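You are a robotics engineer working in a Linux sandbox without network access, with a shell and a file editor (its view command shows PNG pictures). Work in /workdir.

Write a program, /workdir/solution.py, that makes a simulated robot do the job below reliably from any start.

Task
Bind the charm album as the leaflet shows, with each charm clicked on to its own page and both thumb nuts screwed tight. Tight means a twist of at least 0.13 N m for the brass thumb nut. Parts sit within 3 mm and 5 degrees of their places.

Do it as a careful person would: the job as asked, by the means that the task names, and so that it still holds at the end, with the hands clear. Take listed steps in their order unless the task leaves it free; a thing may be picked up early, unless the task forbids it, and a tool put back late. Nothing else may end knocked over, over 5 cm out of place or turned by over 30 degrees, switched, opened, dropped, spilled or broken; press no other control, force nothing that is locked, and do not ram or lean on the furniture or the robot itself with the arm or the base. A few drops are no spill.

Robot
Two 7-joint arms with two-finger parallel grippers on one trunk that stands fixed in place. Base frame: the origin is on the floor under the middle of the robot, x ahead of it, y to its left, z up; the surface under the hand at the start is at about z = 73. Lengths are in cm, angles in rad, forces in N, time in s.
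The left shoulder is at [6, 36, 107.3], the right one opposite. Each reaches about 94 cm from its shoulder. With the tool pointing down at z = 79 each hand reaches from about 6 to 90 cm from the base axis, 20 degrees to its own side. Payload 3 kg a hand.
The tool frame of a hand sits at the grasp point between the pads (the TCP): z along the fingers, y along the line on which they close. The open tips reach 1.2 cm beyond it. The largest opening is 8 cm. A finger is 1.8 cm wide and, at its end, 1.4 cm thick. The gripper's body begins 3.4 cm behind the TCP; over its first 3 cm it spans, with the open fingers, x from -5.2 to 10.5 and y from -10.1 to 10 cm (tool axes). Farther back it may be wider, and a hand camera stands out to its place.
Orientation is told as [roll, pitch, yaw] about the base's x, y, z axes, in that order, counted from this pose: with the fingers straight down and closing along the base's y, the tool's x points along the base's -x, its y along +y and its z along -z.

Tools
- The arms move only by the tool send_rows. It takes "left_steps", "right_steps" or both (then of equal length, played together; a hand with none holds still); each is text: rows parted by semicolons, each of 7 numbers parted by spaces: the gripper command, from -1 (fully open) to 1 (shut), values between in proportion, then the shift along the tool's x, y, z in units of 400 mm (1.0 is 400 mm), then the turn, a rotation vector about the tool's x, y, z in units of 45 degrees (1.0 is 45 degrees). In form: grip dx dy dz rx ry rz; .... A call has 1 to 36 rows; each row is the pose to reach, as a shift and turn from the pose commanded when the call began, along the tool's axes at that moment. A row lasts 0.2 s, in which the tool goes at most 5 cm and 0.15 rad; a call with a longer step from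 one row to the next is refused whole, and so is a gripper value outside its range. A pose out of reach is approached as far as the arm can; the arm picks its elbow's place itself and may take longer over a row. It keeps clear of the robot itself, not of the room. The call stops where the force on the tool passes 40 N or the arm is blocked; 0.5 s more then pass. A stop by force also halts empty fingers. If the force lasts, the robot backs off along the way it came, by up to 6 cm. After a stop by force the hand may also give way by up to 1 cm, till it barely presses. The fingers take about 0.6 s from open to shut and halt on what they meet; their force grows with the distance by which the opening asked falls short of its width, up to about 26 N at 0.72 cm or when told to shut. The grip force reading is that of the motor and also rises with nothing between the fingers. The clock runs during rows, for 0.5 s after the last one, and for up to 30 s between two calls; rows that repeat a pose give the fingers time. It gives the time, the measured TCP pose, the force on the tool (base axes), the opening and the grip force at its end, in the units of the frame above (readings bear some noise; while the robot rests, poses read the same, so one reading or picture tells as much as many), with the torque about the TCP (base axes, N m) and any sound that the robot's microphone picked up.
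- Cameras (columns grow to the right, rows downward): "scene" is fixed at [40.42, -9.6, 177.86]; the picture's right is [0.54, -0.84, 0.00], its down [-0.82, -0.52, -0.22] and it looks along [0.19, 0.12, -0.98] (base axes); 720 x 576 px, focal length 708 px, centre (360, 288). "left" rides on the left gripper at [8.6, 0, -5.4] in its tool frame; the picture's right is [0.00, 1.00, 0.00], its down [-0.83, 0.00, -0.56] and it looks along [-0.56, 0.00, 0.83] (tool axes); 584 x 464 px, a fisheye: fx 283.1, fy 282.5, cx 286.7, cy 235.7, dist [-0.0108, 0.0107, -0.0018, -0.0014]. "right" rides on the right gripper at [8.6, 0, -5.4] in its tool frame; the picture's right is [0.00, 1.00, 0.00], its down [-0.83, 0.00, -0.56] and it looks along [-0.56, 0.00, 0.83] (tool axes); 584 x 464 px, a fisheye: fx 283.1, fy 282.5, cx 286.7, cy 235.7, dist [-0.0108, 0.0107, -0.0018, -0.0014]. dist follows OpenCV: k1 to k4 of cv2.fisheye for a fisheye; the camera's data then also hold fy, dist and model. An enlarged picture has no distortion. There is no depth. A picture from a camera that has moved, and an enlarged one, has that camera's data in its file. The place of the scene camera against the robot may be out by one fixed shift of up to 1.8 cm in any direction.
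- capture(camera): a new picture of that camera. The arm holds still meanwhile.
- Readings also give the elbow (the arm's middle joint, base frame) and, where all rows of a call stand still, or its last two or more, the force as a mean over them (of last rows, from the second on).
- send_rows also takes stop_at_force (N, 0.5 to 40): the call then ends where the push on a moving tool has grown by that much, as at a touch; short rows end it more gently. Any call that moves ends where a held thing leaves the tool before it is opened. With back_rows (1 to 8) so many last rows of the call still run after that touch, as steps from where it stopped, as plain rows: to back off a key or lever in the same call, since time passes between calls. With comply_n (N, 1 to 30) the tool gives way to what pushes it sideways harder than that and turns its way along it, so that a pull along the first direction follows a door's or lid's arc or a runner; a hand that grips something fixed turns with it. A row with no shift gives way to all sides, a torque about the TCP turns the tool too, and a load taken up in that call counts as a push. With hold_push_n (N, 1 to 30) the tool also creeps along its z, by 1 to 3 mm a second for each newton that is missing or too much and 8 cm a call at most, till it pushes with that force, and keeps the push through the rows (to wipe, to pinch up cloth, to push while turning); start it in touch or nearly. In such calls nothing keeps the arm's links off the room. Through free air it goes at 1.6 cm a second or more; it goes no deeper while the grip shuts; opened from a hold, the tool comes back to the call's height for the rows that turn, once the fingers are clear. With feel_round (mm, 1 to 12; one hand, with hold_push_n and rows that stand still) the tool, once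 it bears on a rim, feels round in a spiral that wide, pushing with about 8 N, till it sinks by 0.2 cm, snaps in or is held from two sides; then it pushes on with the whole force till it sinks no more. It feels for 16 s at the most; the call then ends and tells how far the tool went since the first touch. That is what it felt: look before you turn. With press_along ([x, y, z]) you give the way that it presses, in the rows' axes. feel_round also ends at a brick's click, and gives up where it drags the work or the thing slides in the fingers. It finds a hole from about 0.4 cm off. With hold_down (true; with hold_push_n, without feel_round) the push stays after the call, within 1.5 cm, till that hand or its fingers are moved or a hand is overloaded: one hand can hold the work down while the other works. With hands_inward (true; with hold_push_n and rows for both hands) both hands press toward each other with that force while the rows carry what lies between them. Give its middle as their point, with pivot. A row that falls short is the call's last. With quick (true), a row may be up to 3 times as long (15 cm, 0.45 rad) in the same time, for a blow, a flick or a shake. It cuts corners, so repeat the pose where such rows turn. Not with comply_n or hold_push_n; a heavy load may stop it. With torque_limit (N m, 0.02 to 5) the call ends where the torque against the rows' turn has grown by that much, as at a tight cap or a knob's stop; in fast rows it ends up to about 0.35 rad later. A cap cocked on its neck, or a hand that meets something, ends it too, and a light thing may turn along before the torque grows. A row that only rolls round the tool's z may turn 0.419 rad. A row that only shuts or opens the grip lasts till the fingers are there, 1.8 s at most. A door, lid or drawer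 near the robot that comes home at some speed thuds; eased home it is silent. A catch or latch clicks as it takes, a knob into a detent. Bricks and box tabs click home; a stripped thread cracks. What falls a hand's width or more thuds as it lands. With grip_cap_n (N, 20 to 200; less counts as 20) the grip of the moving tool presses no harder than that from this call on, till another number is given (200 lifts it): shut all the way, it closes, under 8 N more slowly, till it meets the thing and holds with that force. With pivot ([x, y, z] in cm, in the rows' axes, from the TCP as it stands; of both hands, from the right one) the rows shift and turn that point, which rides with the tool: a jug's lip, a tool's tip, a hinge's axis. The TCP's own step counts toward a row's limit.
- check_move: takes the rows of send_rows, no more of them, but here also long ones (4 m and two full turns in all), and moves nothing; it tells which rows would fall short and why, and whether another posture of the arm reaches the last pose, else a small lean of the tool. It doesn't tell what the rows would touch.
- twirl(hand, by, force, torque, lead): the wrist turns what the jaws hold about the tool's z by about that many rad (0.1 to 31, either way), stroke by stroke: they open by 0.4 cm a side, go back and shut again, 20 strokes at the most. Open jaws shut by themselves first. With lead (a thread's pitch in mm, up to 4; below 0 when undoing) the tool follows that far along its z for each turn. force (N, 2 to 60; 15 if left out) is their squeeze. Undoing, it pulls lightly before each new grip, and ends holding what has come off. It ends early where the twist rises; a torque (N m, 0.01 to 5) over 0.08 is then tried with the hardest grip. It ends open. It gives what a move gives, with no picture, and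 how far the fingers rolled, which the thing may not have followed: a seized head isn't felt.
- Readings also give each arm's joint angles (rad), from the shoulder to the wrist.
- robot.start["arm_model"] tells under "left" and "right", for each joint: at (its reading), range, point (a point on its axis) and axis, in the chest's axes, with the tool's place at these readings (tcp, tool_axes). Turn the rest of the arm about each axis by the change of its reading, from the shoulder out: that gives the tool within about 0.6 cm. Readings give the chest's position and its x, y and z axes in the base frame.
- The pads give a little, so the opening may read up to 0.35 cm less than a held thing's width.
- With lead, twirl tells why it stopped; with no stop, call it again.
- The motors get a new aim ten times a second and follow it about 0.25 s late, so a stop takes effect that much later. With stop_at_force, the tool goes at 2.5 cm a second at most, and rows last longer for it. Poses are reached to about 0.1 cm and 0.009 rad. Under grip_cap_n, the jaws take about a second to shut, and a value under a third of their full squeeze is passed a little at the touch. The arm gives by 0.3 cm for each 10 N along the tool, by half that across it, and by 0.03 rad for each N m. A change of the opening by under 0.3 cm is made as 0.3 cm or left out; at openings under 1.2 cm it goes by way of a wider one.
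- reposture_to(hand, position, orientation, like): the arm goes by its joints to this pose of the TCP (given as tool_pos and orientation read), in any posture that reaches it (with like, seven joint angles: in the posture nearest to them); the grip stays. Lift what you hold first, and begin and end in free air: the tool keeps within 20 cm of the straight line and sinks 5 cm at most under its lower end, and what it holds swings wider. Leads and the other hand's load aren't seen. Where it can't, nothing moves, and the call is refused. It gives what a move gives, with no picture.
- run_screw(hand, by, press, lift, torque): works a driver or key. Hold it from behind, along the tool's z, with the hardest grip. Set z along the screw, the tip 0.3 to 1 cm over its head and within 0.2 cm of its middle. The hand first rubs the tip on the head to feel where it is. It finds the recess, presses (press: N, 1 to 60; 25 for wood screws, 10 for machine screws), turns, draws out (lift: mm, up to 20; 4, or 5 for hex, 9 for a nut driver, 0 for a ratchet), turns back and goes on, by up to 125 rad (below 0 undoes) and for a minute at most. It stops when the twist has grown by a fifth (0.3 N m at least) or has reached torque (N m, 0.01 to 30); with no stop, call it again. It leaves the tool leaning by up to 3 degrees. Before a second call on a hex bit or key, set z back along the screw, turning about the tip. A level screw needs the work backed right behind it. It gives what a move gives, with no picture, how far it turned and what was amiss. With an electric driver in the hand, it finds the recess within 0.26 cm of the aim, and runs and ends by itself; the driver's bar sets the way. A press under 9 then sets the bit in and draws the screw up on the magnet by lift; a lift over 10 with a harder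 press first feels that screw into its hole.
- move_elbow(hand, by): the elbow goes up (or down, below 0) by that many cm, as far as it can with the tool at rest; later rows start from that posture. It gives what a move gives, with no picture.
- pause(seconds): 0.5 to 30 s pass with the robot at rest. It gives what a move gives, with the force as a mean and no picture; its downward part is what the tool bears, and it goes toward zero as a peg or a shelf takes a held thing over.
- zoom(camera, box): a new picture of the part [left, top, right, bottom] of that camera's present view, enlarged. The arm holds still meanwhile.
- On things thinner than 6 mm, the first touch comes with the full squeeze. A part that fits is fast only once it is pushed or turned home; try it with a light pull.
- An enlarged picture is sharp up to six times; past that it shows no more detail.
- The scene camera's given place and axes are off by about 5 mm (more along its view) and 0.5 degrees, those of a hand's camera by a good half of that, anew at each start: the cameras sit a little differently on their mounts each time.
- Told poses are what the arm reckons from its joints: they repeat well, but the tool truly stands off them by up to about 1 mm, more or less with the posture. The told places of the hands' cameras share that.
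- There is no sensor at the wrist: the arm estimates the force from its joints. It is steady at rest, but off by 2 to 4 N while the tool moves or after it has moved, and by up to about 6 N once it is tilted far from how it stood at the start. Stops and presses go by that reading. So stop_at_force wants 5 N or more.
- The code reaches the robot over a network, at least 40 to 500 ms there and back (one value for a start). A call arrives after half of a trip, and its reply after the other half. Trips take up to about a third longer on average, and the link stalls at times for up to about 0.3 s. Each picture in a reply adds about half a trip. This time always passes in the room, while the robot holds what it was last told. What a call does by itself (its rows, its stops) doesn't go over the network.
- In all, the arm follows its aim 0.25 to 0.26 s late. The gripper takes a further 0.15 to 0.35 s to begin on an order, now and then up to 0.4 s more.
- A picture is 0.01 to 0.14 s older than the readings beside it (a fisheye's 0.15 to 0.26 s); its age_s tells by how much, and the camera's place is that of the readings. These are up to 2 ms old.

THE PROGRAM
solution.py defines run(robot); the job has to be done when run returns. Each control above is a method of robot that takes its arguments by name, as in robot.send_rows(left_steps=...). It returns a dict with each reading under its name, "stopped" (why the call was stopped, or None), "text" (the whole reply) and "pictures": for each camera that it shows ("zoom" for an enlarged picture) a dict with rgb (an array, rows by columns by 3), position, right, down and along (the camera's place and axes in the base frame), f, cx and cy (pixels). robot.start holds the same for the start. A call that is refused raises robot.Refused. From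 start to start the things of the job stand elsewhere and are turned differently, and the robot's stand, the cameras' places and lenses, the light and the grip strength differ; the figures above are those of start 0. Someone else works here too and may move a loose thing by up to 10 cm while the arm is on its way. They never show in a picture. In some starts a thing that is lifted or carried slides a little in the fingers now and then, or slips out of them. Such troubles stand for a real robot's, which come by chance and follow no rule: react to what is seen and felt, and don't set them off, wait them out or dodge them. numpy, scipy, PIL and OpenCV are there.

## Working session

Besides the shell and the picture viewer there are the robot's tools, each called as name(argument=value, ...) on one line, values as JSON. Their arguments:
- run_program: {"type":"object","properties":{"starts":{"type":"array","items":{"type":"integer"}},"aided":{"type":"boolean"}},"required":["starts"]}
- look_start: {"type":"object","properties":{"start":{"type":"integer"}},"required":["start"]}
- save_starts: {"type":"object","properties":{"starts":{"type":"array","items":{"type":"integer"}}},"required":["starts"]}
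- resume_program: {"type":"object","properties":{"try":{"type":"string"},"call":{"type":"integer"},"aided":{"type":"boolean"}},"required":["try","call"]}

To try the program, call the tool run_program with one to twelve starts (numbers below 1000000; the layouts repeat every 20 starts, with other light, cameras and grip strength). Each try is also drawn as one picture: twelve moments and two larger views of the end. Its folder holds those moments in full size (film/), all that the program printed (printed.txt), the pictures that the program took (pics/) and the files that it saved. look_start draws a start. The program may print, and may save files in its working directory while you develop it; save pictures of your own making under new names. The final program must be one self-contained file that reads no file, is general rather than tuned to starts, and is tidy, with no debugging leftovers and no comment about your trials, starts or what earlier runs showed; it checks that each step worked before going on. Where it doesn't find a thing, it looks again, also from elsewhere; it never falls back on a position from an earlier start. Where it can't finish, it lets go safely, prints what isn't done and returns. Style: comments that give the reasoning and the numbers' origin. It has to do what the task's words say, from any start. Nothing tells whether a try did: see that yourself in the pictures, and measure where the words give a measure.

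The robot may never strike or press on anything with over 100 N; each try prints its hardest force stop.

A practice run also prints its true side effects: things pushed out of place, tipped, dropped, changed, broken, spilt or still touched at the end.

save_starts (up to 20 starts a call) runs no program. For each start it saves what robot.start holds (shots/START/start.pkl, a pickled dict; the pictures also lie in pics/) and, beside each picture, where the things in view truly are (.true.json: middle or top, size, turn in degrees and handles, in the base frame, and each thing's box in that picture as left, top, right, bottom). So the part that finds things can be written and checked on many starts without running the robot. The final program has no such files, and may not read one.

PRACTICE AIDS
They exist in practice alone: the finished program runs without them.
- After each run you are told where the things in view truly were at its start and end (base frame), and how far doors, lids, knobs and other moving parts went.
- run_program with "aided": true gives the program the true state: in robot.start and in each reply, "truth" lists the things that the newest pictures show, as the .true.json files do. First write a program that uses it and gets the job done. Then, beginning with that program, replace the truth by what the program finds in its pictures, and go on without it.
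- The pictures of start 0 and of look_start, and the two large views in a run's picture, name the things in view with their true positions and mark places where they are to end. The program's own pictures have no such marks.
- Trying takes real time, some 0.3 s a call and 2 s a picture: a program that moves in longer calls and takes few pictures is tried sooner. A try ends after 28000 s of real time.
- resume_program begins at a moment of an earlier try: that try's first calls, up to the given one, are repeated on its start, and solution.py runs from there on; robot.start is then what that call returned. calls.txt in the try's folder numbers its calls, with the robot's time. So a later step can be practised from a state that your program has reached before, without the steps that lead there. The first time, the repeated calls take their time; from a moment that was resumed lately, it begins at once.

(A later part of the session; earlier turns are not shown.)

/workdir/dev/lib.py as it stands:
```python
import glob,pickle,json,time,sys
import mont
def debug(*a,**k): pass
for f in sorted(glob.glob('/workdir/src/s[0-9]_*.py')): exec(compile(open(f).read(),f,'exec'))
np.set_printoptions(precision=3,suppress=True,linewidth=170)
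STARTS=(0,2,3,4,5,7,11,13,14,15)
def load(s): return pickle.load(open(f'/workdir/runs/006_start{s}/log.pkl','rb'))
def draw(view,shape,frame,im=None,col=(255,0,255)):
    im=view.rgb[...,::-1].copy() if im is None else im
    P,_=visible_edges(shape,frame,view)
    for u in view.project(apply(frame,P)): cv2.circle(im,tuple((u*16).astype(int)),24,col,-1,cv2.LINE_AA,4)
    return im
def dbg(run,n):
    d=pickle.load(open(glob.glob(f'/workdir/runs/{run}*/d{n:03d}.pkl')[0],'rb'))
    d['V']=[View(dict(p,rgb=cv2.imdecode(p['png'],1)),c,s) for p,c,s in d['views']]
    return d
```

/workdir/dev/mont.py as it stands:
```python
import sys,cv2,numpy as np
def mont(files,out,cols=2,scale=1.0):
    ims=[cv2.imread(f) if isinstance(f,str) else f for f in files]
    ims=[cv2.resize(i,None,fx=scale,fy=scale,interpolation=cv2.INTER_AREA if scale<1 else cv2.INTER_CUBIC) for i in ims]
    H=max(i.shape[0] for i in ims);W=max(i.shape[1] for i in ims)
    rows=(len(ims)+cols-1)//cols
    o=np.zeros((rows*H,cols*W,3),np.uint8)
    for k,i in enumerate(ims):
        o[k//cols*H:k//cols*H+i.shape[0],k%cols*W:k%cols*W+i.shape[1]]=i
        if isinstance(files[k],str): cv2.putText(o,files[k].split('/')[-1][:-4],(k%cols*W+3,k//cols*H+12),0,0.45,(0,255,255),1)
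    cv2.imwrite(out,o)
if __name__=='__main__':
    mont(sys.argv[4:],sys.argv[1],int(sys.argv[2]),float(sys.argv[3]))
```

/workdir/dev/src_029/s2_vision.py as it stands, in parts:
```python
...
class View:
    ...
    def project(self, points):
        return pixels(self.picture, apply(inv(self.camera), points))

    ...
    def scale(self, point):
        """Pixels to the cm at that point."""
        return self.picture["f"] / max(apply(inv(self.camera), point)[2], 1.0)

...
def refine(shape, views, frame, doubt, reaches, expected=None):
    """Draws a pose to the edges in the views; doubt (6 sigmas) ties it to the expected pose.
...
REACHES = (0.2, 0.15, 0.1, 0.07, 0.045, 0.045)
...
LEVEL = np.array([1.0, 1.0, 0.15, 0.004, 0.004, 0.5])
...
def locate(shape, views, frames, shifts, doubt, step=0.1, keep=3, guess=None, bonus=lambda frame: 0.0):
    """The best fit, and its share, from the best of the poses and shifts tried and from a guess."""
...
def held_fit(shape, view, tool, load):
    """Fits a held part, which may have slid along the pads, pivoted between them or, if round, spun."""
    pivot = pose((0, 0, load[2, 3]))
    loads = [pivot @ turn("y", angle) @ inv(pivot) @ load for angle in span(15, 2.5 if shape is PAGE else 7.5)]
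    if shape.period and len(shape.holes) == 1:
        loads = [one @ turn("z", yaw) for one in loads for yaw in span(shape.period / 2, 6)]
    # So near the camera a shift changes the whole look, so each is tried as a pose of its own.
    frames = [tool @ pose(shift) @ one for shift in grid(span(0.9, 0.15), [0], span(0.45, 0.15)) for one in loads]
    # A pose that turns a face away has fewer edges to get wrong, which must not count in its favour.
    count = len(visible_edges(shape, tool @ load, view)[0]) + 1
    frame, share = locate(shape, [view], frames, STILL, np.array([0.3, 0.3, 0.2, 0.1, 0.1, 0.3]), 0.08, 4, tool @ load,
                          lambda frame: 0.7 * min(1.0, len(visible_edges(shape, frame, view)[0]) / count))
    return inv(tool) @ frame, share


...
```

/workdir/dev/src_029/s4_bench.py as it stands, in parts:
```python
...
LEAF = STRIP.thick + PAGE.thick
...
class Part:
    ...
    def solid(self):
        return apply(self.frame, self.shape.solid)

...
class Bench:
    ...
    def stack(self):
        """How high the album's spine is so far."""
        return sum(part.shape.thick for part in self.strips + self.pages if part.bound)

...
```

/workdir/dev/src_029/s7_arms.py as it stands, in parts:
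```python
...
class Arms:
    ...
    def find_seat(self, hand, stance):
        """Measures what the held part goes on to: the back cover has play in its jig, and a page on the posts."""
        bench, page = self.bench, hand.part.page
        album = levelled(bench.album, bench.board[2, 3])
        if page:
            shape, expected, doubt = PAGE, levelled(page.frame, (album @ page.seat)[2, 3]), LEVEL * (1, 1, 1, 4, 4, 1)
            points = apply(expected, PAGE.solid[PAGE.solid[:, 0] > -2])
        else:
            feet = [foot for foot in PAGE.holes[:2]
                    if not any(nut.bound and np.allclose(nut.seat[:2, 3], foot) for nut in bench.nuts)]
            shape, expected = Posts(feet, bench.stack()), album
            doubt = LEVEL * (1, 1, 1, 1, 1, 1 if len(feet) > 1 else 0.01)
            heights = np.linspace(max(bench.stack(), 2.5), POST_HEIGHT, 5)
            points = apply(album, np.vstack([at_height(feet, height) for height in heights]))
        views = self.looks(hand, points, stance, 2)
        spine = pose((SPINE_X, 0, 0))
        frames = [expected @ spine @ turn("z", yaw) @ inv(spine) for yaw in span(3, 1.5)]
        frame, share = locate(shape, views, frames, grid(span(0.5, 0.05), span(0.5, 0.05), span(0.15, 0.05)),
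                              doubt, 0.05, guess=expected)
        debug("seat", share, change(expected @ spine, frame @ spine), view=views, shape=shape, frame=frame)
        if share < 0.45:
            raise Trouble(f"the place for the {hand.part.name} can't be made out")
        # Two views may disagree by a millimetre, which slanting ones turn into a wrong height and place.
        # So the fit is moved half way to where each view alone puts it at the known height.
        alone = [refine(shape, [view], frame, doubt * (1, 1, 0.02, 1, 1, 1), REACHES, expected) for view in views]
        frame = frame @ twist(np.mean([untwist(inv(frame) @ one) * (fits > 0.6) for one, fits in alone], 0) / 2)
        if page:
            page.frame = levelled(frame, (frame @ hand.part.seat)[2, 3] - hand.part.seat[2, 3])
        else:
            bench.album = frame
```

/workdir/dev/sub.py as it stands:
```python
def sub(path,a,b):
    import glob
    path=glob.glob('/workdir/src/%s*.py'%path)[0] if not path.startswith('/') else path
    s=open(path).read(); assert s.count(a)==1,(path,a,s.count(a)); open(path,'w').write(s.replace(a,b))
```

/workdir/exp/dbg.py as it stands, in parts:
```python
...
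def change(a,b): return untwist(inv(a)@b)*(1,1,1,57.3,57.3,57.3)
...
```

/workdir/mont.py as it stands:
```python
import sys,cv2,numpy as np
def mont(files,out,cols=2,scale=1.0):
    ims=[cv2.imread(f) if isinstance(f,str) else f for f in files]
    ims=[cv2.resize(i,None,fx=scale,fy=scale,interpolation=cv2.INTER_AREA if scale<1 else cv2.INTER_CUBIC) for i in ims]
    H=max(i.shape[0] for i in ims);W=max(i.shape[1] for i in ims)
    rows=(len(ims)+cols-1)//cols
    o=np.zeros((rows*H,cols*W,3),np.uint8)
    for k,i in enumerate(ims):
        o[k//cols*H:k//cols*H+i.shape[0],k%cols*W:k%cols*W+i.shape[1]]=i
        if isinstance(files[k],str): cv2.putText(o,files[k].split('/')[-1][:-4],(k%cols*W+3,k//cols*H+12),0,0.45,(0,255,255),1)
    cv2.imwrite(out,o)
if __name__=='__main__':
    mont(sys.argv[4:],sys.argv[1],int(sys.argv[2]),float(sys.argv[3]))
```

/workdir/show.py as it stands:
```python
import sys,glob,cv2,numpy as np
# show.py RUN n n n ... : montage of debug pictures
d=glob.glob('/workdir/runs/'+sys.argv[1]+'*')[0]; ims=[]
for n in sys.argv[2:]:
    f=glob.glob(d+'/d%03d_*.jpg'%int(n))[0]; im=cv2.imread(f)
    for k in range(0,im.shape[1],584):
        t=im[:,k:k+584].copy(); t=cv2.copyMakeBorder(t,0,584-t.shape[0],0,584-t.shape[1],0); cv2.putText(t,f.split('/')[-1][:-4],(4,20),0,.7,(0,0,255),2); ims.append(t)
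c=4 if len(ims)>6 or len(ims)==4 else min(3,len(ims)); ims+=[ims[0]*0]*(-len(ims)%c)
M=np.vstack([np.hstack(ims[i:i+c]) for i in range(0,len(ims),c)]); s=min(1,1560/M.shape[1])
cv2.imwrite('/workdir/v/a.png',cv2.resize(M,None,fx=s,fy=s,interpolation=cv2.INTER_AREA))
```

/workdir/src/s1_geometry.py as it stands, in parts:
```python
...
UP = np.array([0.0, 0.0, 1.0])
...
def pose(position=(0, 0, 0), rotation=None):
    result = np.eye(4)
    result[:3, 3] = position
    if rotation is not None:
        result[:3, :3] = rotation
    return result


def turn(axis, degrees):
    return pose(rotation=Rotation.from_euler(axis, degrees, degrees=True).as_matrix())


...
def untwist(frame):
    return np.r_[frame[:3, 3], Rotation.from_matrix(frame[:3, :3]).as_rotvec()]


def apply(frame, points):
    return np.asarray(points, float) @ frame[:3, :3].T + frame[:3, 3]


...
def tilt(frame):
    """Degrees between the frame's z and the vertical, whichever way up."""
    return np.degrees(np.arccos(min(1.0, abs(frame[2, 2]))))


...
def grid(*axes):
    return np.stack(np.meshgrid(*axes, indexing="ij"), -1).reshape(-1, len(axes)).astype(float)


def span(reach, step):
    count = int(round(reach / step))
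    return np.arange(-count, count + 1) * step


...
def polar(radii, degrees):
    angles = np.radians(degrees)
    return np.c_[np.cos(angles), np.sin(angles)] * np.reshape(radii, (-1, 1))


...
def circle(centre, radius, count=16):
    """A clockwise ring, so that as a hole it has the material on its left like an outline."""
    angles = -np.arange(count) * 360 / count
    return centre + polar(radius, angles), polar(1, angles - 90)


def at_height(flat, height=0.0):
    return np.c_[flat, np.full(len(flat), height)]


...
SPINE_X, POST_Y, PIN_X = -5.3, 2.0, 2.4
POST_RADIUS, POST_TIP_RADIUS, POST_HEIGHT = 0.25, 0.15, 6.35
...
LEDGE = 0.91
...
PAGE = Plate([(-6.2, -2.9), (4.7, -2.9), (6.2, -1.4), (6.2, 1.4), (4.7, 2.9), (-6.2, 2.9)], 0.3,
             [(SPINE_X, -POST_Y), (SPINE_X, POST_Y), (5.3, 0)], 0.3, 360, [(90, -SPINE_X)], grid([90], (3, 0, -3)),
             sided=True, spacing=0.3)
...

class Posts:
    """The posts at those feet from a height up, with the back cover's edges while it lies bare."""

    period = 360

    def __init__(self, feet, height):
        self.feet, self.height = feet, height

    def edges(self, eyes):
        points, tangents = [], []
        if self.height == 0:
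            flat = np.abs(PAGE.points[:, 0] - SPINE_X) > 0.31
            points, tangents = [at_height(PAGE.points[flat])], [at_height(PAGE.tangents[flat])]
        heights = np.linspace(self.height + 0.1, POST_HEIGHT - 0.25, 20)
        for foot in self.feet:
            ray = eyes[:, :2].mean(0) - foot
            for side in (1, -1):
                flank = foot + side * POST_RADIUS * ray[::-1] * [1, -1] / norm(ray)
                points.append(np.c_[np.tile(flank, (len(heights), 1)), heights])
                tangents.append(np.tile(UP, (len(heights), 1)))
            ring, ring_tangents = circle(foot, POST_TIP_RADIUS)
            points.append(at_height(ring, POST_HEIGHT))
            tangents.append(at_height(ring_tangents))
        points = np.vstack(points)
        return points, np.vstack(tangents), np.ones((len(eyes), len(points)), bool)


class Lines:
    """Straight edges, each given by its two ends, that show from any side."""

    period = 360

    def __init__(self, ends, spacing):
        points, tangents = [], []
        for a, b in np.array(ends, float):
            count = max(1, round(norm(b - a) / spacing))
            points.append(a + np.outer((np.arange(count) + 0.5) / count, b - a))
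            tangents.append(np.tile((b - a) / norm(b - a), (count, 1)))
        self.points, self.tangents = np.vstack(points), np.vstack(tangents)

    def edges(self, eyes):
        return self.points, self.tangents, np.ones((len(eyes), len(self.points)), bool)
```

View /workdir/v/a.png

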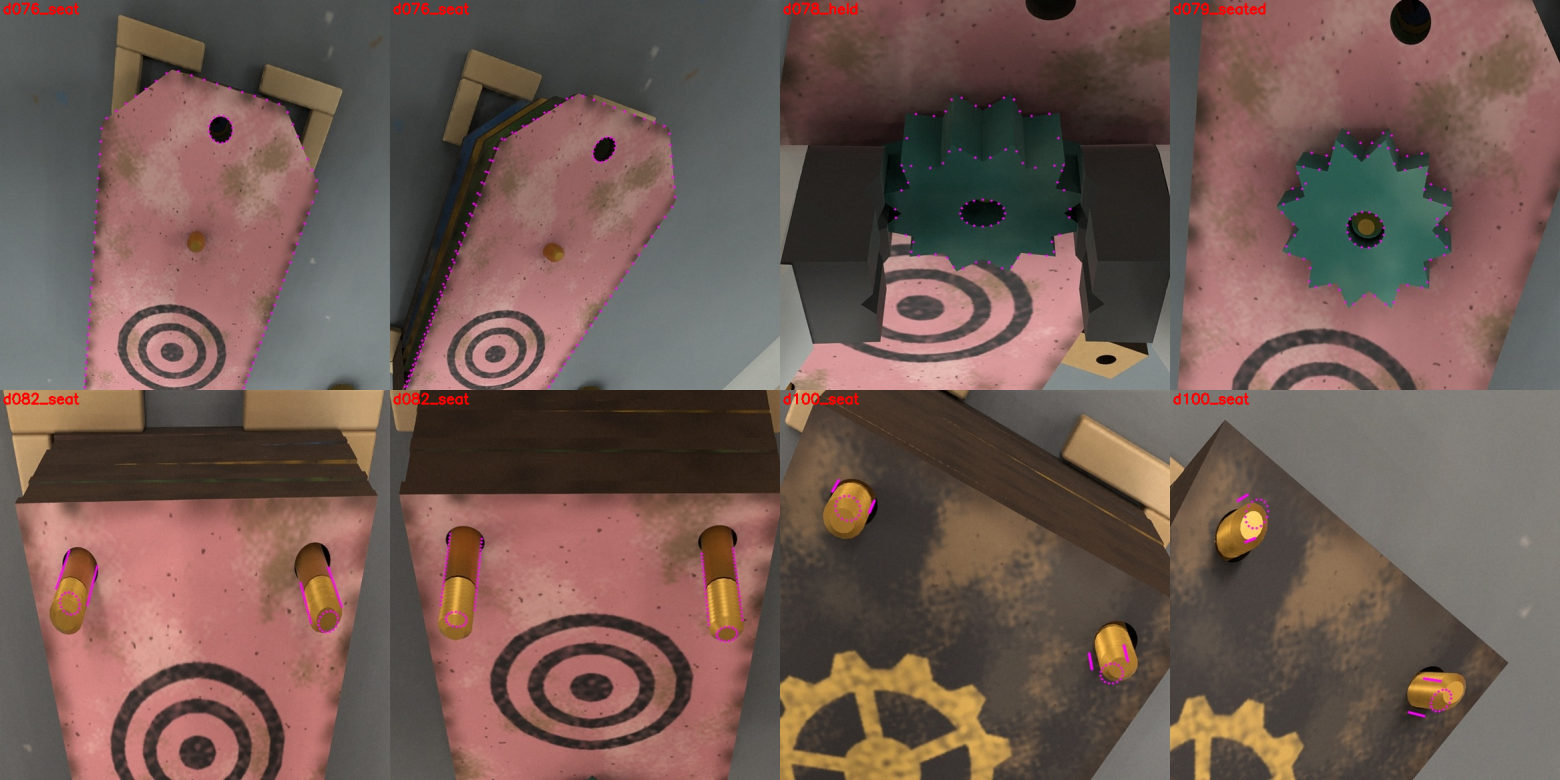

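```bash
cd /workdir && python3 show.py 030_start111 85 88 91 94 97; cat runs/02[2-9]*/printed.txt runs/030*/printed.txt | grep " seat " | tr -d '[]' | awk '{y=$10; if (y<0) y=-y; if (y>1.0) print}' | head -40; cat runs/02[2-9]*/printed.txt runs/030*/printed.txt | grep -c " seat "
```

```text
 513 d080 seat 0.79 -0.02  0.01  0.05 -0.03  0.02 -1.57
 561 d101 seat 0.92 -0.03  0.    0.08 -0.01 -0.02  1.5 
 516 d082 seat 0.83 -0.04  0.07 -0.12  0.01  0.01 -3.99
 565 d088 seat 0.85 -0.01  0.02  0.03  0.   -0.05  1.17
 638 d100 seat 0.45 -0.17 -0.12 -0.01  0.   -0.   -3.54
326
```

View /workdir/v/a.png

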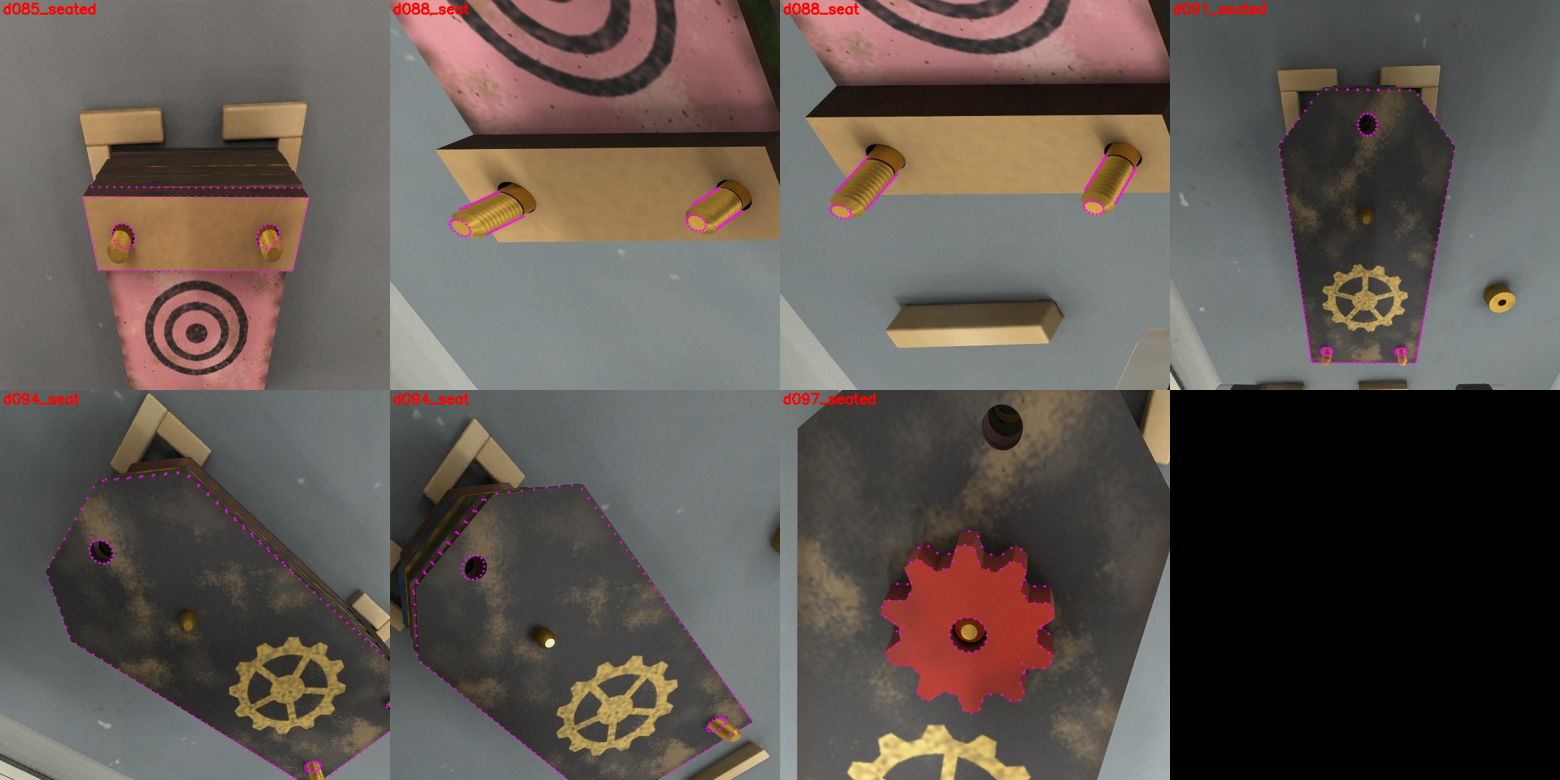

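```bash
cd /workdir/dev && cat > ps.py <<'EOF'
from lib import *
import re,os
def post_cases():
    for d in sorted(glob.glob('/workdir/runs/02[2-9]_*')+glob.glob('/workdir/runs/03*')):
        st=sorted(glob.glob(d+'/state_*.pkl'))
        if not st: continue
        board=pickle.load(open(st[0],'rb'))['board']; held=None; lv=0; foot=None; strip=False
        for l in open(d+'/printed.txt'):
            w=l.split()
            if ' leaf ' in l: lv=int(w[-1]); foot=None
            if re.match(r' *\d+ +nut \[',l): foot=-2 if '-2.' in l else 2
            if ' held ' in l: held=w[4]
            if ' seat ' in l and held in('strip','page','nut'):
                h=5.5 if held=='nut' else lv*LEAF+.8*(held=='page')
                feet=list(PAGE.holes[:2]) if foot!=2 else [PAGE.holes[1]]
                yield os.path.basename(d),int(w[1][1:]),board,h,feet,float(w[3])
if __name__=='__main__':
    C=list(post_cases()); print(len(C)); pickle.dump(C,open('post_cases.pkl','wb'))
    ims=[]
    for run,n,board,h,feet,sh in C[5::23][:12]:
        d=dbg(run,n); v=d['V'][0]; f=d['frame']; u=v.project(apply(f,(*feet[-1],5.7))); s=v.scale(apply(f,(*feet[-1],5.7)))
        k=260/(1.6*s); M=np.array([[k,0,130-k*u[0]],[0,k,130-k*u[1]]]); im=cv2.warpAffine(v.rgb[...,::-1].copy(),M,(260,260),flags=cv2.INTER_CUBIC)
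        for z,r in((5.44,.25),(6.35,.15)):
            for q in v.project(apply(f,at_height(feet[-1]+polar(r,np.arange(0,360,30)),z))): cv2.circle(im,tuple(((M@np.r_[q,1])*16).astype(int)),20,(255,0,255),-1,cv2.LINE_AA,4)
        ims.append(im)
    ims+=[ims[0]*0]*(-len(ims)%6); cv2.imwrite('/workdir/v/a.png',np.vstack([np.hstack(ims[i:i+6]) for i in range(0,len(ims),6)]))
EOF
python3 ps.py
```

```text
231
```

View /workdir/v/a.png

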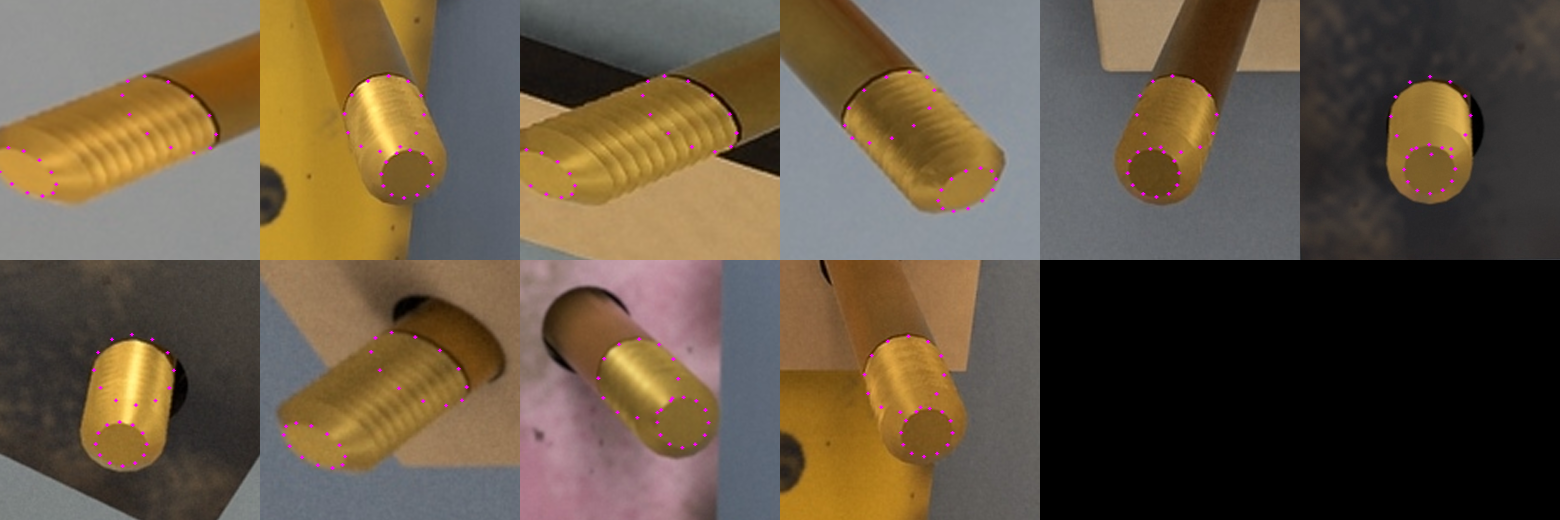

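```bash
cd /workdir/dev && cat > ps2.py <<'EOF'
from lib import *
class Posts2:
    period = 360
    def __init__(self, feet, height, ledge=True, cone=True):
        self.feet, self.height, self.ledge,self.cone = feet, height, ledge, cone
    def edges(self, eyes):
        points, tangents = [], []
        if self.height == 0:
            flat = np.abs(PAGE.points[:, 0] - SPINE_X) > 0.31
            points, tangents = [at_height(PAGE.points[flat])], [at_height(PAGE.tangents[flat])]
        heights = np.linspace(self.height + 0.1, POST_HEIGHT - 0.25, 20)
        for foot in self.feet:
            ray = eyes.mean(0) - (*foot, POST_HEIGHT)
            near = np.degrees(np.arctan2(ray[1], ray[0]))
            for flank in foot + polar(POST_RADIUS, (near - 90, near + 90)):
                points.append(np.c_[np.tile(flank, (len(heights), 1)), heights])
                tangents.append(np.tile(UP, (len(heights), 1)))
            arcs = [(POST_TIP_RADIUS, POST_HEIGHT, np.arange(0, 360, 22.5))]
            steep = norm(ray[:2]) / ray[2]
            if self.ledge and self.height < POST_HEIGHT - LEDGE and steep > 0.1:
                arcs.append((POST_RADIUS, POST_HEIGHT - LEDGE, near + span(60, 10)))
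            if self.cone and steep < 0.45:
                arcs.append((POST_RADIUS, POST_HEIGHT - self.cone, near + 180 + span(60, 10)))
            for radius, height, angles in arcs:
                points.append(at_height(foot + polar(radius, angles), height))
                tangents.append(at_height(polar(1, angles - 90)))
        points = np.vstack(points)
        return points, np.vstack(tangents), np.ones((len(eyes), len(points)), bool)
C=pickle.load(open('post_cases.pkl','rb')); spine=pose((SPINE_X,0,0))
def fit(shape,V,expected,feet,yaws):
    doubt = LEVEL * (1, 1, 1, 1, 1, 1 if len(feet) > 1 else 0.01)
    frames = [expected @ spine @ turn("z", yaw) @ inv(spine) for yaw in yaws]
    f,s=locate(shape, V, frames, grid(span(0.5, 0.05), span(0.5, 0.05), span(0.15, 0.05)), doubt, 0.05, guess=expected)
    return np.r_[untwist(inv(expected@spine)@f@spine)[[0,1,2,5]]*(1,1,1,57.3),s]
if __name__=='__main__':
    k=int(sys.argv[1]); R=[]
    for run,n,board,h,feet,sh in C[k::2]:
        V=dbg(run,n)['V']
        R.append((run,n,h,np.array([fit(S,V,board,feet,span(3,1.5)) for S in (Posts(feet,h),Posts2(feet,h,True,0),Posts2(feet,h,True,.2),Posts2(feet,h,True,.25))])))
    pickle.dump(R,open(f'/tmp/ps{k}.pkl','wb'))
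EOF
time (python3 ps2.py 0 & python3 ps2.py 1; wait); cat > ps3.py <<'EOF'
import pickle,numpy as np
np.set_printoptions(precision=2,suppress=True,linewidth=170)
R=pickle.load(open('/tmp/ps0.pkl','rb'))+pickle.load(open('/tmp/ps1.pkl','rb')); A=np.array([r[3] for r in R]); H=np.array([r[2] for r in R])
for m,name in((H<5.4,'plates'),(H>5.4,'nuts')):
    print(name,m.sum()); print(A[m].mean(0)); print(A[m].std(0)); print(A[m][...,4].min(0))
for r in sorted(R,key=lambda r:r[:2]):
    a=r[3]
    if np.ptp(a[:,3])>.7 or np.ptp(a[:,:3],axis=0).max()>.08 or abs(a[:,3]).max()>1.3: print(r[:3],*a)
EOF
python3 ps3.py
```

```text
plates 192
[[ 0.05  0.02 -0.    0.03  0.91]
 [ 0.05  0.02 -0.01  0.05  0.91]
 [ 0.05  0.02 -0.    0.04  0.89]
 [ 0.05  0.02 -0.01  0.03  0.89]]
[[0.08 0.08 0.04 0.41 0.07]
 [0.08 0.08 0.04 0.53 0.08]
 [0.08 0.08 0.04 0.46 0.08]
 [0.08 0.08 0.04 0.39 0.08]]
[0.6  0.55 0.42 0.4 ]
nuts 39
[[ 0.04  0.02  0.01  0.06  0.92]
 [ 0.04  0.02  0.01  0.06  0.92]
 [ 0.05  0.03  0.03 -0.01  0.85]
 [ 0.04  0.03  0.05 -0.05  0.86]]
[[0.07 0.07 0.04 0.88 0.12]
 [0.07 0.07 0.04 0.88 0.12]
 [0.09 0.07 0.06 1.05 0.08]
 [0.09 0.07 0.08 1.18 0.06]]
[0.35 0.35 0.55 0.57]
('024_start302', 53, 2.2) [ 0.08  0.1   0.01 -1.06  0.72] [ 0.1   0.11  0.08 -0.37  0.77] [ 0.1   0.11  0.07 -0.38  0.8 ] [ 0.1   0.11  0.08 -0.35  0.78]
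('024_start302', 114, 5.5) [ 0.1   0.13  0.01 -0.    0.82] [ 0.1   0.13  0.01 -0.    0.82] [ 0.1   0.13  0.04 -0.    0.78] [-0.01  0.13  0.14 -3.    0.83]
('024_start413', 63, 3.3000000000000003) [ 0.15 -0.06 -0.14  1.02  0.71] [ 0.16 -0.05  0.02  0.03  0.95] [ 0.16 -0.05  0.02  0.02  0.96] [ 0.16 -0.05  0.02  0.02  0.96]
('024_start413', 69, 4.1000000000000005) [ 0.16 -0.08  0.06  0.24  0.97] [ 0.16 -0.08  0.06  0.25  0.96] [ 0.18 -0.07  0.08 -0.39  0.83] [ 0.07 -0.02 -0.01 -0.7   0.4 ]
('024_start413', 100, 5.5) [ 0.14 -0.04 -0.03  2.61  0.63] [ 0.14 -0.04 -0.03  2.61  0.63] [0.15 0.01 0.04 0.11 0.92] [0.15 0.01 0.04 0.11 0.91]
('024_start413', 106, 5.5) [ 0.17 -0.09 -0.03  0.    0.99] [ 0.17 -0.09 -0.03  0.    0.99] [ 0.06 -0.08  0.02 -3.    0.91] [ 0.27 -0.08 -0.07  3.    0.88]
('025_start204', 106, 5.5) [ 0.07 -0.01  0.02 -0.    0.97] [ 0.07 -0.01  0.02 -0.    0.97] [ 0.07 -0.01  0.11 -0.    0.88] [ 0.07 -0.01  0.15 -0.    0.88]
('025_start513', 114, 5.5) [-0.01  0.07  0.05 -0.    0.98] [-0.01  0.07  0.05 -0.    0.98] [0.09 0.07 0.08 3.   0.87] [-0.01  0.07  0.05 -0.    0.87]
('025_start513', 120, 5.5) [-0.05  0.04 -0.01 -0.    0.9 ] [-0.05  0.04 -0.01 -0.    0.9 ] [0.   0.04 0.12 1.5  0.89] [0.   0.04 0.13 1.5  0.83]
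('026_start115', 112, 5.5) [ 0.12  0.01  0.08 -1.5   0.91] [ 0.12  0.01  0.08 -1.5   0.91] [ 0.25  0.02 -0.13 -1.5   0.55] [ 0.06  0.02  0.08 -3.    0.82]
('027_start105', 99, 5.5) [ 0.08  0.07  0.07 -0.    0.96] [ 0.08  0.07  0.07 -0.    0.96] [ 0.08  0.07  0.16 -0.    0.86] [ 0.02  0.07  0.21 -1.5   0.87]
('027_start106', 23, 1.1) [0.14 0.09 0.1  0.17 0.89] [0.14 0.1  0.01 0.17 0.85] [0.14 0.1  0.01 0.18 0.81] [0.14 0.1  0.01 0.17 0.82]
('027_start106', 29, 1.9000000000000001) [0.23 0.11 0.   0.12 0.85] [ 0.39  0.12 -0.06  4.58  0.55] [ 0.25  0.14  0.04 -0.56  0.58] [ 0.25  0.14  0.04 -0.59  0.59]
('027_start106', 65, 4.1000000000000005) [0.18 0.15 0.11 0.81 0.6 ] [ 0.22  0.17 -0.08  0.67  0.67] [0.33 0.17 0.02 3.82 0.42] [ 0.22  0.16 -0.08  0.52  0.64]
('027_start106', 96, 5.5) [-0.    0.02  0.    1.06  0.35] [-0.    0.02  0.    1.06  0.35] [ 0.28  0.12 -0.05  2.23  0.56] [ 0.28  0.12 -0.05  2.23  0.57]
('027_start106', 104, 5.5) [ 0.17  0.12 -0.09 -3.    0.94] [ 0.17  0.12 -0.09 -3.    0.94] [ 0.17  0.12 -0.08 -3.    0.76] [ 0.17  0.12 -0.09 -3.    0.84]
('028_start116', 112, 5.5) [ 0.08 -0.02  0.02 -0.    0.96] [ 0.08 -0.02  0.02 -0.    0.96] [ 0.08 -0.02  0.1  -0.    0.84] [ 0.07 -0.02  0.16 -0.    0.88]
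('028_start117', 102, 5.5) [ 0.05  0.05 -0.05 -0.    0.96] [ 0.05  0.05 -0.05 -0.    0.96] [ 0.05  0.05  0.03 -0.    0.84] [ 0.05  0.05  0.08 -0.    0.91]
('029_start101', 98, 5.5) [ 0.09  0.   -0.02 -0.53  0.92] [ 0.09  0.   -0.02 -0.53  0.92] [ 0.09  0.   -0.02 -0.52  0.86] [ 0.09  0.01  0.11 -0.52  0.84]
('029_start103', 44, 2.2) [ 0.04 -0.16  0.03  0.48  0.71] [ 0.04 -0.16  0.03  0.49  0.66] [ 0.04 -0.16  0.03  0.48  0.64] [ 0.04 -0.11 -0.13  0.61  0.61]
('029_start103', 80, 4.4) [ 0.02 -0.13 -0.11 -2.44  0.76] [ 0.02 -0.12 -0.13 -2.71  0.69] [ 0.01 -0.16  0.    0.23  0.77] [ 0.05 -0.15 -0.04  0.29  0.73]
('029_start103', 104, 5.5) [ 0.04 -0.2   0.   -0.    0.99] [ 0.04 -0.2   0.   -0.    0.99] [ 0.04 -0.2  -0.   -0.    0.86] [ 0.09 -0.2   0.01  1.5   0.89]
('029_start108', 101, 5.5) [-0.06  0.08 -0.04  0.    0.88] [-0.06  0.08 -0.04  0.    0.88] [-0.06  0.08  0.05 -0.    0.83] [-0.06  0.08  0.07 -0.    0.87]
('029_start109', 110, 5.5) [ 0.13  0.1   0.05 -0.    0.97] [ 0.13  0.1   0.05 -0.    0.97] [ 0.08  0.1   0.13 -1.5   0.89] [ 0.08  0.1   0.18 -1.5   0.88]
('029_start109', 116, 5.5) [ 0.11  0.07 -0.02 -0.    0.93] [ 0.11  0.07 -0.02 -0.    0.93] [ 0.11  0.07  0.06 -0.    0.85] [0.11 0.07 0.12 0.   0.87]
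('029_start112', 101, 5.5) [ 0.11  0.11  0.07 -0.    0.88] [ 0.11  0.11  0.07 -0.    0.88] [ 0.1   0.11  0.11 -0.    0.87] [ 0.1   0.11  0.18 -0.    0.84]
('030_start111', 82, 4.4) [ 0.02  0.11 -0.12 -3.53  0.82] [ 0.01  0.11 -0.14 -3.8   0.72] [ 0.01  0.11 -0.14 -3.74  0.73] [ 0.01  0.12 -0.14 -3.93  0.73]
('030_start111', 106, 5.5) [-0.06  0.06  0.03  3.    0.87] [-0.06  0.06  0.03  3.    0.87] [-0.11  0.06  0.1   1.5   0.84] [-0.12  0.06  0.08  1.5   0.8 ]
real	1m24.087s
user	2m40.316s
sys	0m2.657s
```

```bash
cd /workdir/dev && cat > ps4.py <<'EOF'
from ps2 import *
def alone(S,v,board):
    f,s=locate(S,[v],[board],grid(span(.6,.05),span(.6,.05),[0]),np.array([1,1,.002,.001,.001,.003]),.05,guess=board)
    return np.r_[untwist(inv(board@spine)@f@spine)[:2],s],f
ims=[]
for key in (('030_start111',82),('029_start103',80),('027_start106',29),('027_start106',65),('027_start106',96),('024_start413',63)):
    run,n,board,h,feet,sh=[c for c in C if c[:2]==key][0]; V=dbg(run,n)['V']; S=Posts2(feet,h,True,0)
    for v in V:
        a,f=alone(S,v,board); print(key,a,apply(inv(board@spine),v.camera[:3,3]).round(1),round(tilt(v.camera))); ims.append(cv2.resize(draw(v,S,f),(390,390)))
cv2.imwrite('/workdir/v/a.png',np.vstack([np.hstack(ims[i:i+4]) for i in range(0,12,4)]))
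EOF
python3 ps4.py
```

```text
('030_start111', 82) [0.042 0.044 0.848] [-3.9  0.  16.4] 54
('030_start111', 82) [0.023 0.086 0.92 ] [-10.   -0.   16.4] 54
('029_start103', 80) [ 0.021 -0.168  0.826] [-4.  -0.2 16.4] 56
('029_start103', 80) [ 0.034 -0.143  0.79 ] [-10.   -0.2  16.4] 56
('027_start106', 29) [0.207 0.105 0.884] [-3.8  0.1 15.4] 34
('027_start106', 29) [0.607 0.314 0.29 ] [ 0.2  4.1 15.4] 34
('027_start106', 65) [0.218 0.177 0.551] [-3.8  0.3 16.3] 34
('027_start106', 65) [0.041 0.045 0.232] [ 0.3 -3.9 16.3] 34
('027_start106', 96) [0.2   0.107 0.92 ] [-1.9 -3.8 16.9] 34
('027_start106', 96) [-0.088  0.099  0.607] [-3.9  2.  16.9] 34
('024_start413', 63) [0.049 0.012 0.471] [-3.8 -0.2 15.7] 52
('024_start413', 63) [ 0.184 -0.059  0.942] [-9.8 -0.2 15.9] 52
```

View /workdir/v/a.png

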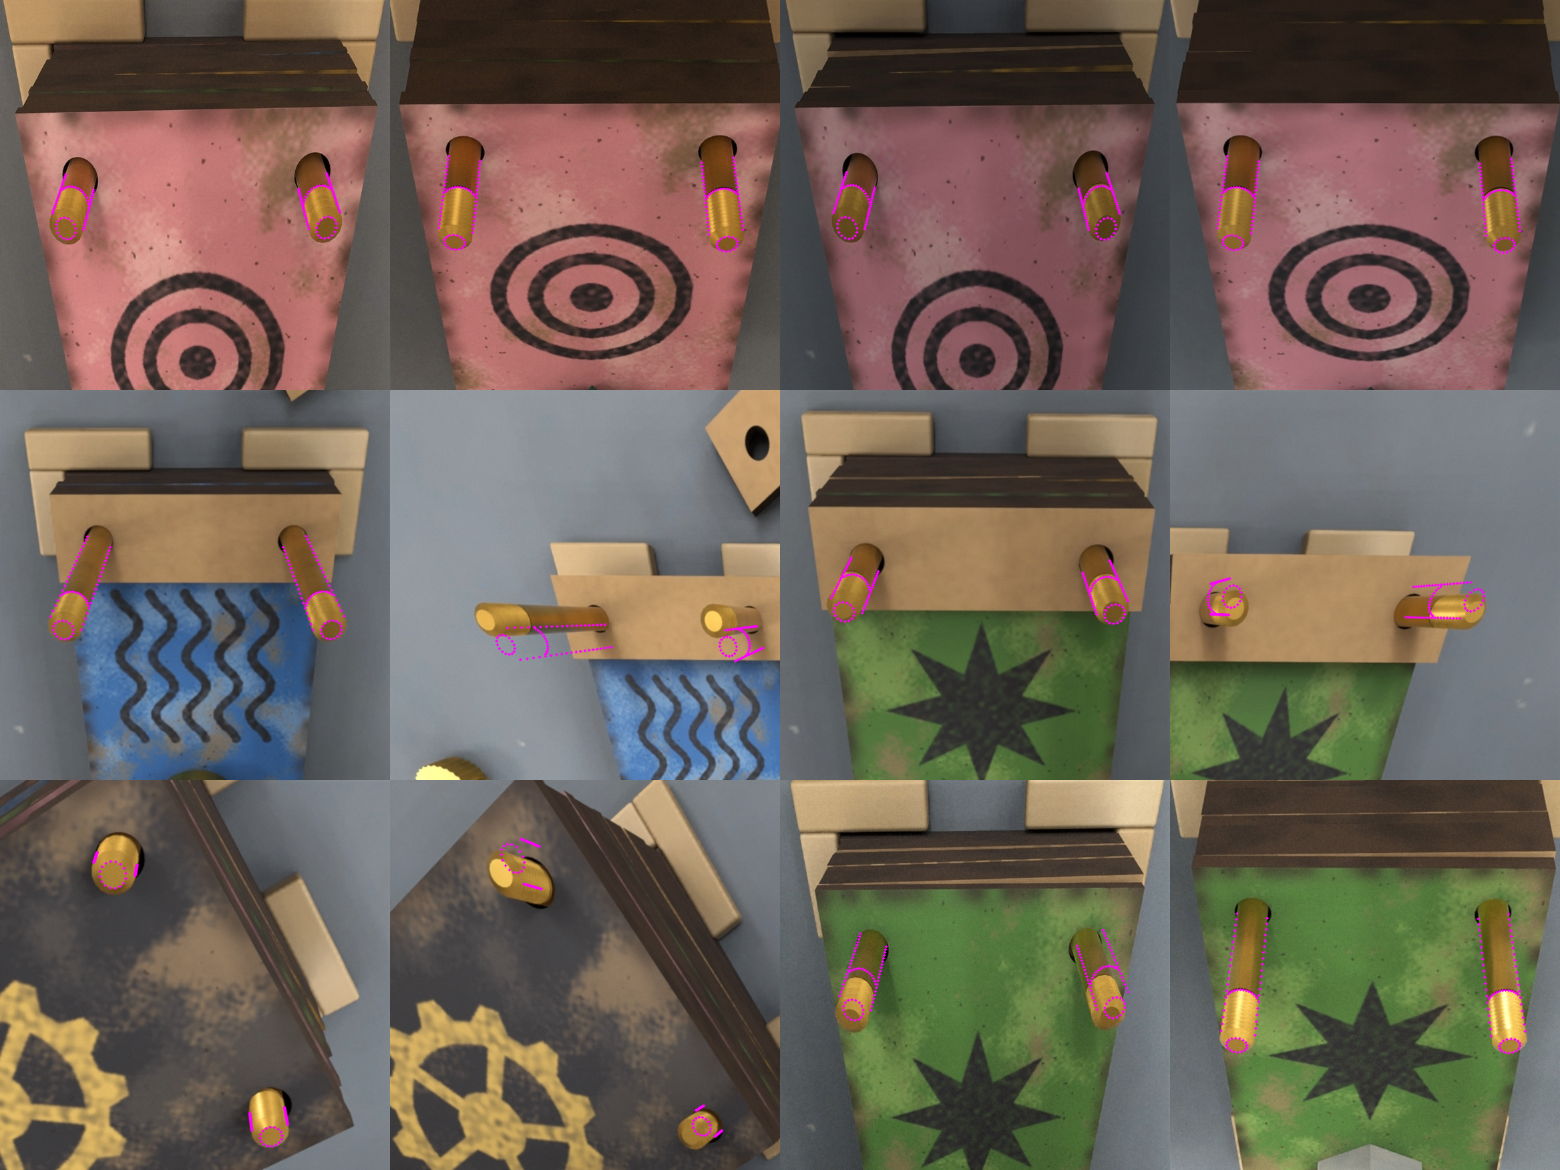

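```bash
cd /workdir/dev && python3 - <<'EOF'
from sub import sub
import re
s=open('/workdir/src/s1_geometry.py').read()
a=s.index('class Posts:'); b=s.index('class Lines:')
s=s[:a]+'''class Posts:
    """The posts at those feet from a height up, with the back cover's edges while it lies bare.

    The origin lies between their ledges, since a search takes its scale from there.
    """

    period = 360
    ORIGIN = np.array([SPINE_X, 0, POST_HEIGHT - LEDGE])

    def __init__(self, feet, height):
        self.feet, self.height = feet, height

    def edges(self, eyes):
        points, tangents = [], []
        if self.height == 0:
            flat = np.abs(PAGE.points[:, 0] - SPINE_X) > 0.31
            points, tangents = [at_height(PAGE.points[flat])], [at_height(PAGE.tangents[flat])]
        heights = np.linspace(self.height + 0.1, POST_HEIGHT - 0.25, 20)
        for foot in self.feet:
            ray = (eyes.mean(0) + self.ORIGIN)[:2] - foot
            near = np.degrees(np.arctan2(ray[1], ray[0]))
            for flank in foot + polar(POST_RADIUS, (near - 90, near + 90)):
                points.append(np.c_[np.tile(flank, (len(heights), 1)), heights])
                tangents.append(np.tile(UP, (len(heights), 1)))
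            # The tip is a ring, and the ledge a dark arc on the near side.
            arcs = [(POST_TIP_RADIUS, POST_HEIGHT, np.arange(0, 360, 22.5))]
            if self.height < POST_HEIGHT - LEDGE:
                arcs.append((POST_RADIUS, POST_HEIGHT - LEDGE, near + span(60, 10)))
            for radius, height, angles in arcs:
                points.append(at_height(foot + polar(radius, angles), height))
                tangents.append(at_height(polar(1, angles - 90)))
        points = np.vstack(points) - self.ORIGIN
        return points, np.vstack(tangents), np.ones((len(eyes), len(points)), bool)


'''+s[b:]
open('/workdir/src/s1_geometry.py','w').write(s)
sub('s7','''            points = apply(expected, PAGE.solid[PAGE.solid[:, 0] > -2])
''','''            points = apply(expected, PAGE.solid[PAGE.solid[:, 0] > -2])
            spine = pose((SPINE_X, 0, 0))
            frames = [expected @ spine @ turn("z", yaw) @ inv(spine) for yaw in span(3, 1.5)]
''')
sub('s7','''            shape, expected = Posts(feet, bench.stack()), album
            doubt = LEVEL * (1, 1, 1, 1, 1, 1 if len(feet) > 1 else 0.01)
''','''            shape, expected = Posts(feet, bench.stack()), album @ pose(Posts.ORIGIN)
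            # The jig keeps the album's heading better than two posts, only 4 cm apart, can tell it.
            doubt, frames = LEVEL * (1, 1, 1, 1, 1, 0.006), [expected]
''')
sub('s7','''        spine = pose((SPINE_X, 0, 0))
        frames = [expected @ spine @ turn("z", yaw) @ inv(spine) for yaw in span(3, 1.5)]
        frame, share = locate(''','''        frame, share = locate(''')
sub('s7','change(expected @ spine, frame @ spine)','change(expected, frame)')
sub('s7','''            bench.album = frame
''','''            bench.album = frame @ pose(-Posts.ORIGIN)
''')
EOF
cat > ps5.py <<'EOF'
from lib import *
C=pickle.load(open('post_cases.pkl','rb')); O=pose(Posts.ORIGIN)
def fit(V,board,feet,h,yawd=.006):
    S=Posts(feet,h); expected=board@O; doubt=LEVEL*(1,1,1,1,1,yawd)
    f,s=locate(S,V,[expected],grid(span(0.5, 0.05), span(0.5, 0.05), span(0.15, 0.05)),doubt,0.05,guess=expected)
    alone = [refine(S, [view], f, doubt * (1, 1, 0.02, 1, 1, 1), REACHES, expected) for view in V]
    r=lambda f,s:np.r_[untwist(inv(expected)@f)[[0,1,2,5]]*(1,1,1,57.3),s]
    return [r(f,s)]+[r(*a) for a in (alone*2)[:2]]
k=int(sys.argv[1]); R=[]
for run,n,board,h,feet,sh in C[k::2]:
    d=dbg(run,n); old=np.r_[untwist(inv(board@O)@d['frame']@O)[[0,1,2,5]]*(1,1,1,57.3),sh]
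    R.append((run,n,h,np.array([old]+fit(d['V'],board,feet,h))))
pickle.dump(R,open(f'/tmp/ps{k}.pkl','wb'))
EOF
(python3 ps5.py 0 & python3 ps5.py 1; wait); sed -i 's/np.ptp(a\[:,3\])>.7 or np.ptp(a\[:,:3\],axis=0).max()>.08 or abs(a\[:,3\]).max()>1.3/np.ptp(a[:2,3])>.7 or np.ptp(a[:2,:3],axis=0).max()>.06 or np.ptp(a[2:,:2],axis=0).max()>.09 or a[1:,4].min()<.6/' ps3.py; python3 ps3.py
```

```text
plates 192
[[ 0.05  0.02 -0.    0.03  0.92]
 [ 0.05  0.02 -0.01  0.03  0.89]
 [ 0.05  0.02 -0.    0.01  0.91]
 [ 0.05  0.02 -0.    0.03  0.94]]
[[0.08 0.08 0.04 0.37 0.06]
 [0.08 0.07 0.04 0.09 0.09]
 [0.08 0.08 0.   0.06 0.06]
 [0.08 0.08 0.   0.07 0.06]]
[0.7  0.47 0.57 0.61]
nuts 39
[[ 0.04  0.03  0.01 -0.14  0.93]
 [ 0.05  0.03  0.01  0.    0.93]
 [ 0.04  0.03  0.    0.    0.94]
 [ 0.05  0.02  0.    0.    0.96]]
[[0.1  0.07 0.04 1.03 0.09]
 [0.09 0.07 0.04 0.05 0.07]
 [0.09 0.07 0.   0.02 0.05]
 [0.09 0.07 0.   0.05 0.05]]
[0.45 0.72 0.78 0.76]
('024_start413', 24, 1.1) [ 0.16 -0.03  0.04  0.01  0.88] [ 0.15 -0.02  0.14 -0.03  0.8 ] [ 0.17 -0.03  0.    0.01  0.92] [0.16 0.04 0.   0.   0.91]
('027_start105', 45, 3.0) [-0.15 -0.06 -0.02  0.16  0.84] [-0.15 -0.06  0.06  0.07  0.78] [-0.12 -0.05  0.    0.04  0.86] [-0.16 -0.07 -0.    0.05  0.97]
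('027_start105', 57, 3.3000000000000003) [-0.05  0.03  0.03 -0.05  0.83] [-0.05  0.03  0.15 -0.02  0.76] [-0.05  0.03  0.    0.01  0.96] [-0.05  0.11  0.   -0.03  0.88]
('027_start106', 23, 1.1) [0.14 0.1  0.1  0.18 0.88] [0.14 0.1  0.01 0.06 0.84] [0.15 0.1  0.   0.04 0.94] [0.14 0.14 0.   0.06 0.85]
('028_start116', 33, 1.9000000000000001) [-0.04 -0.04 -0.06 -0.05  0.84] [-0.04 -0.04 -0.07 -0.03  0.83] [-0.01  0.03 -0.   -0.08  0.96] [ 0.1   0.11 -0.   -0.06  0.69]
('029_start101', 44, 2.2) [-0.04  0.02 -0.08  0.31  0.85] [-0.04  0.01 -0.01  0.1   0.76] [-0.03  0.02 -0.   -0.    0.87] [-0.05 -0.03 -0.    0.12  0.99]
('029_start101', 86, 5.2) [ 0.1   0.06 -0.1  -0.66  0.85] [ 0.08 -0.05 -0.01 -0.05  0.52] [ 0.15 -0.03  0.   -0.16  0.99] [ 0.08 -0.05 -0.   -0.08  0.85]
('029_start103', 44, 2.2) [ 0.03 -0.16  0.03  0.48  0.72] [ 0.04 -0.1  -0.09  0.08  0.47] [-0.01 -0.13  0.    0.03  0.83] [ 0.03 -0.19 -0.    0.15  0.75]
('029_start103', 80, 4.4) [ 0.02 -0.14  0.05 -1.19  0.79] [ 0.02 -0.15 -0.01  0.02  0.8 ] [ 0.02 -0.17  0.    0.02  0.82] [ 0.03 -0.14 -0.    0.04  0.83]
('029_start103', 86, 5.2) [ 0.05 -0.23  0.05  0.5   0.97] [-0.01 -0.14 -0.03  0.07  0.83] [ 0.01 -0.17 -0.    0.1   0.86] [ 0.01 -0.17 -0.    0.1   0.86]
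('029_start103', 98, 5.5) [ 0.04 -0.17 -0.08  0.41  0.83] [ 0.03 -0.16 -0.    0.03  0.74] [ 0.01 -0.16 -0.    0.01  0.89] [ 0.04 -0.16 -0.    0.17  1.  ]
('029_start108', 101, 5.5) [-0.01  0.08  0.08  1.43  0.92] [-0.06  0.08 -0.04  0.    0.88] [-0.04  0.08  0.    0.    0.98] [-0.06  0.06  0.    0.    0.98]
('030_start111', 82, 4.4) [ 0.02  0.11 -0.12 -3.75  0.83] [ 0.07  0.07 -0.05  0.01  0.63] [0.04 0.04 0.   0.01 0.83] [0.02 0.09 0.   0.03 0.92]
('030_start111', 88, 5.2) [ 0.    0.12  0.03 -1.24  0.85] [ 0.06  0.05  0.07 -0.11  0.64] [ 0.05  0.11  0.   -0.03  0.57] [ 0.03  0.14 -0.   -0.    0.61]
('030_start111', 100, 5.5) [-0.17  0.02 -0.01 -4.84  0.45] [-0.15  0.03  0.09 -0.08  0.77] [-0.15  0.03  0.   -0.03  0.82] [-0.1  -0.03 -0.    0.01  0.76]
('030_start111', 106, 5.5) [-0.3   0.06  0.02 -3.78  0.88] [-0.17  0.06  0.03  0.    0.87] [-0.16  0.06  0.    0.    0.93] [-0.17  0.01  0.    0.    0.95]
```

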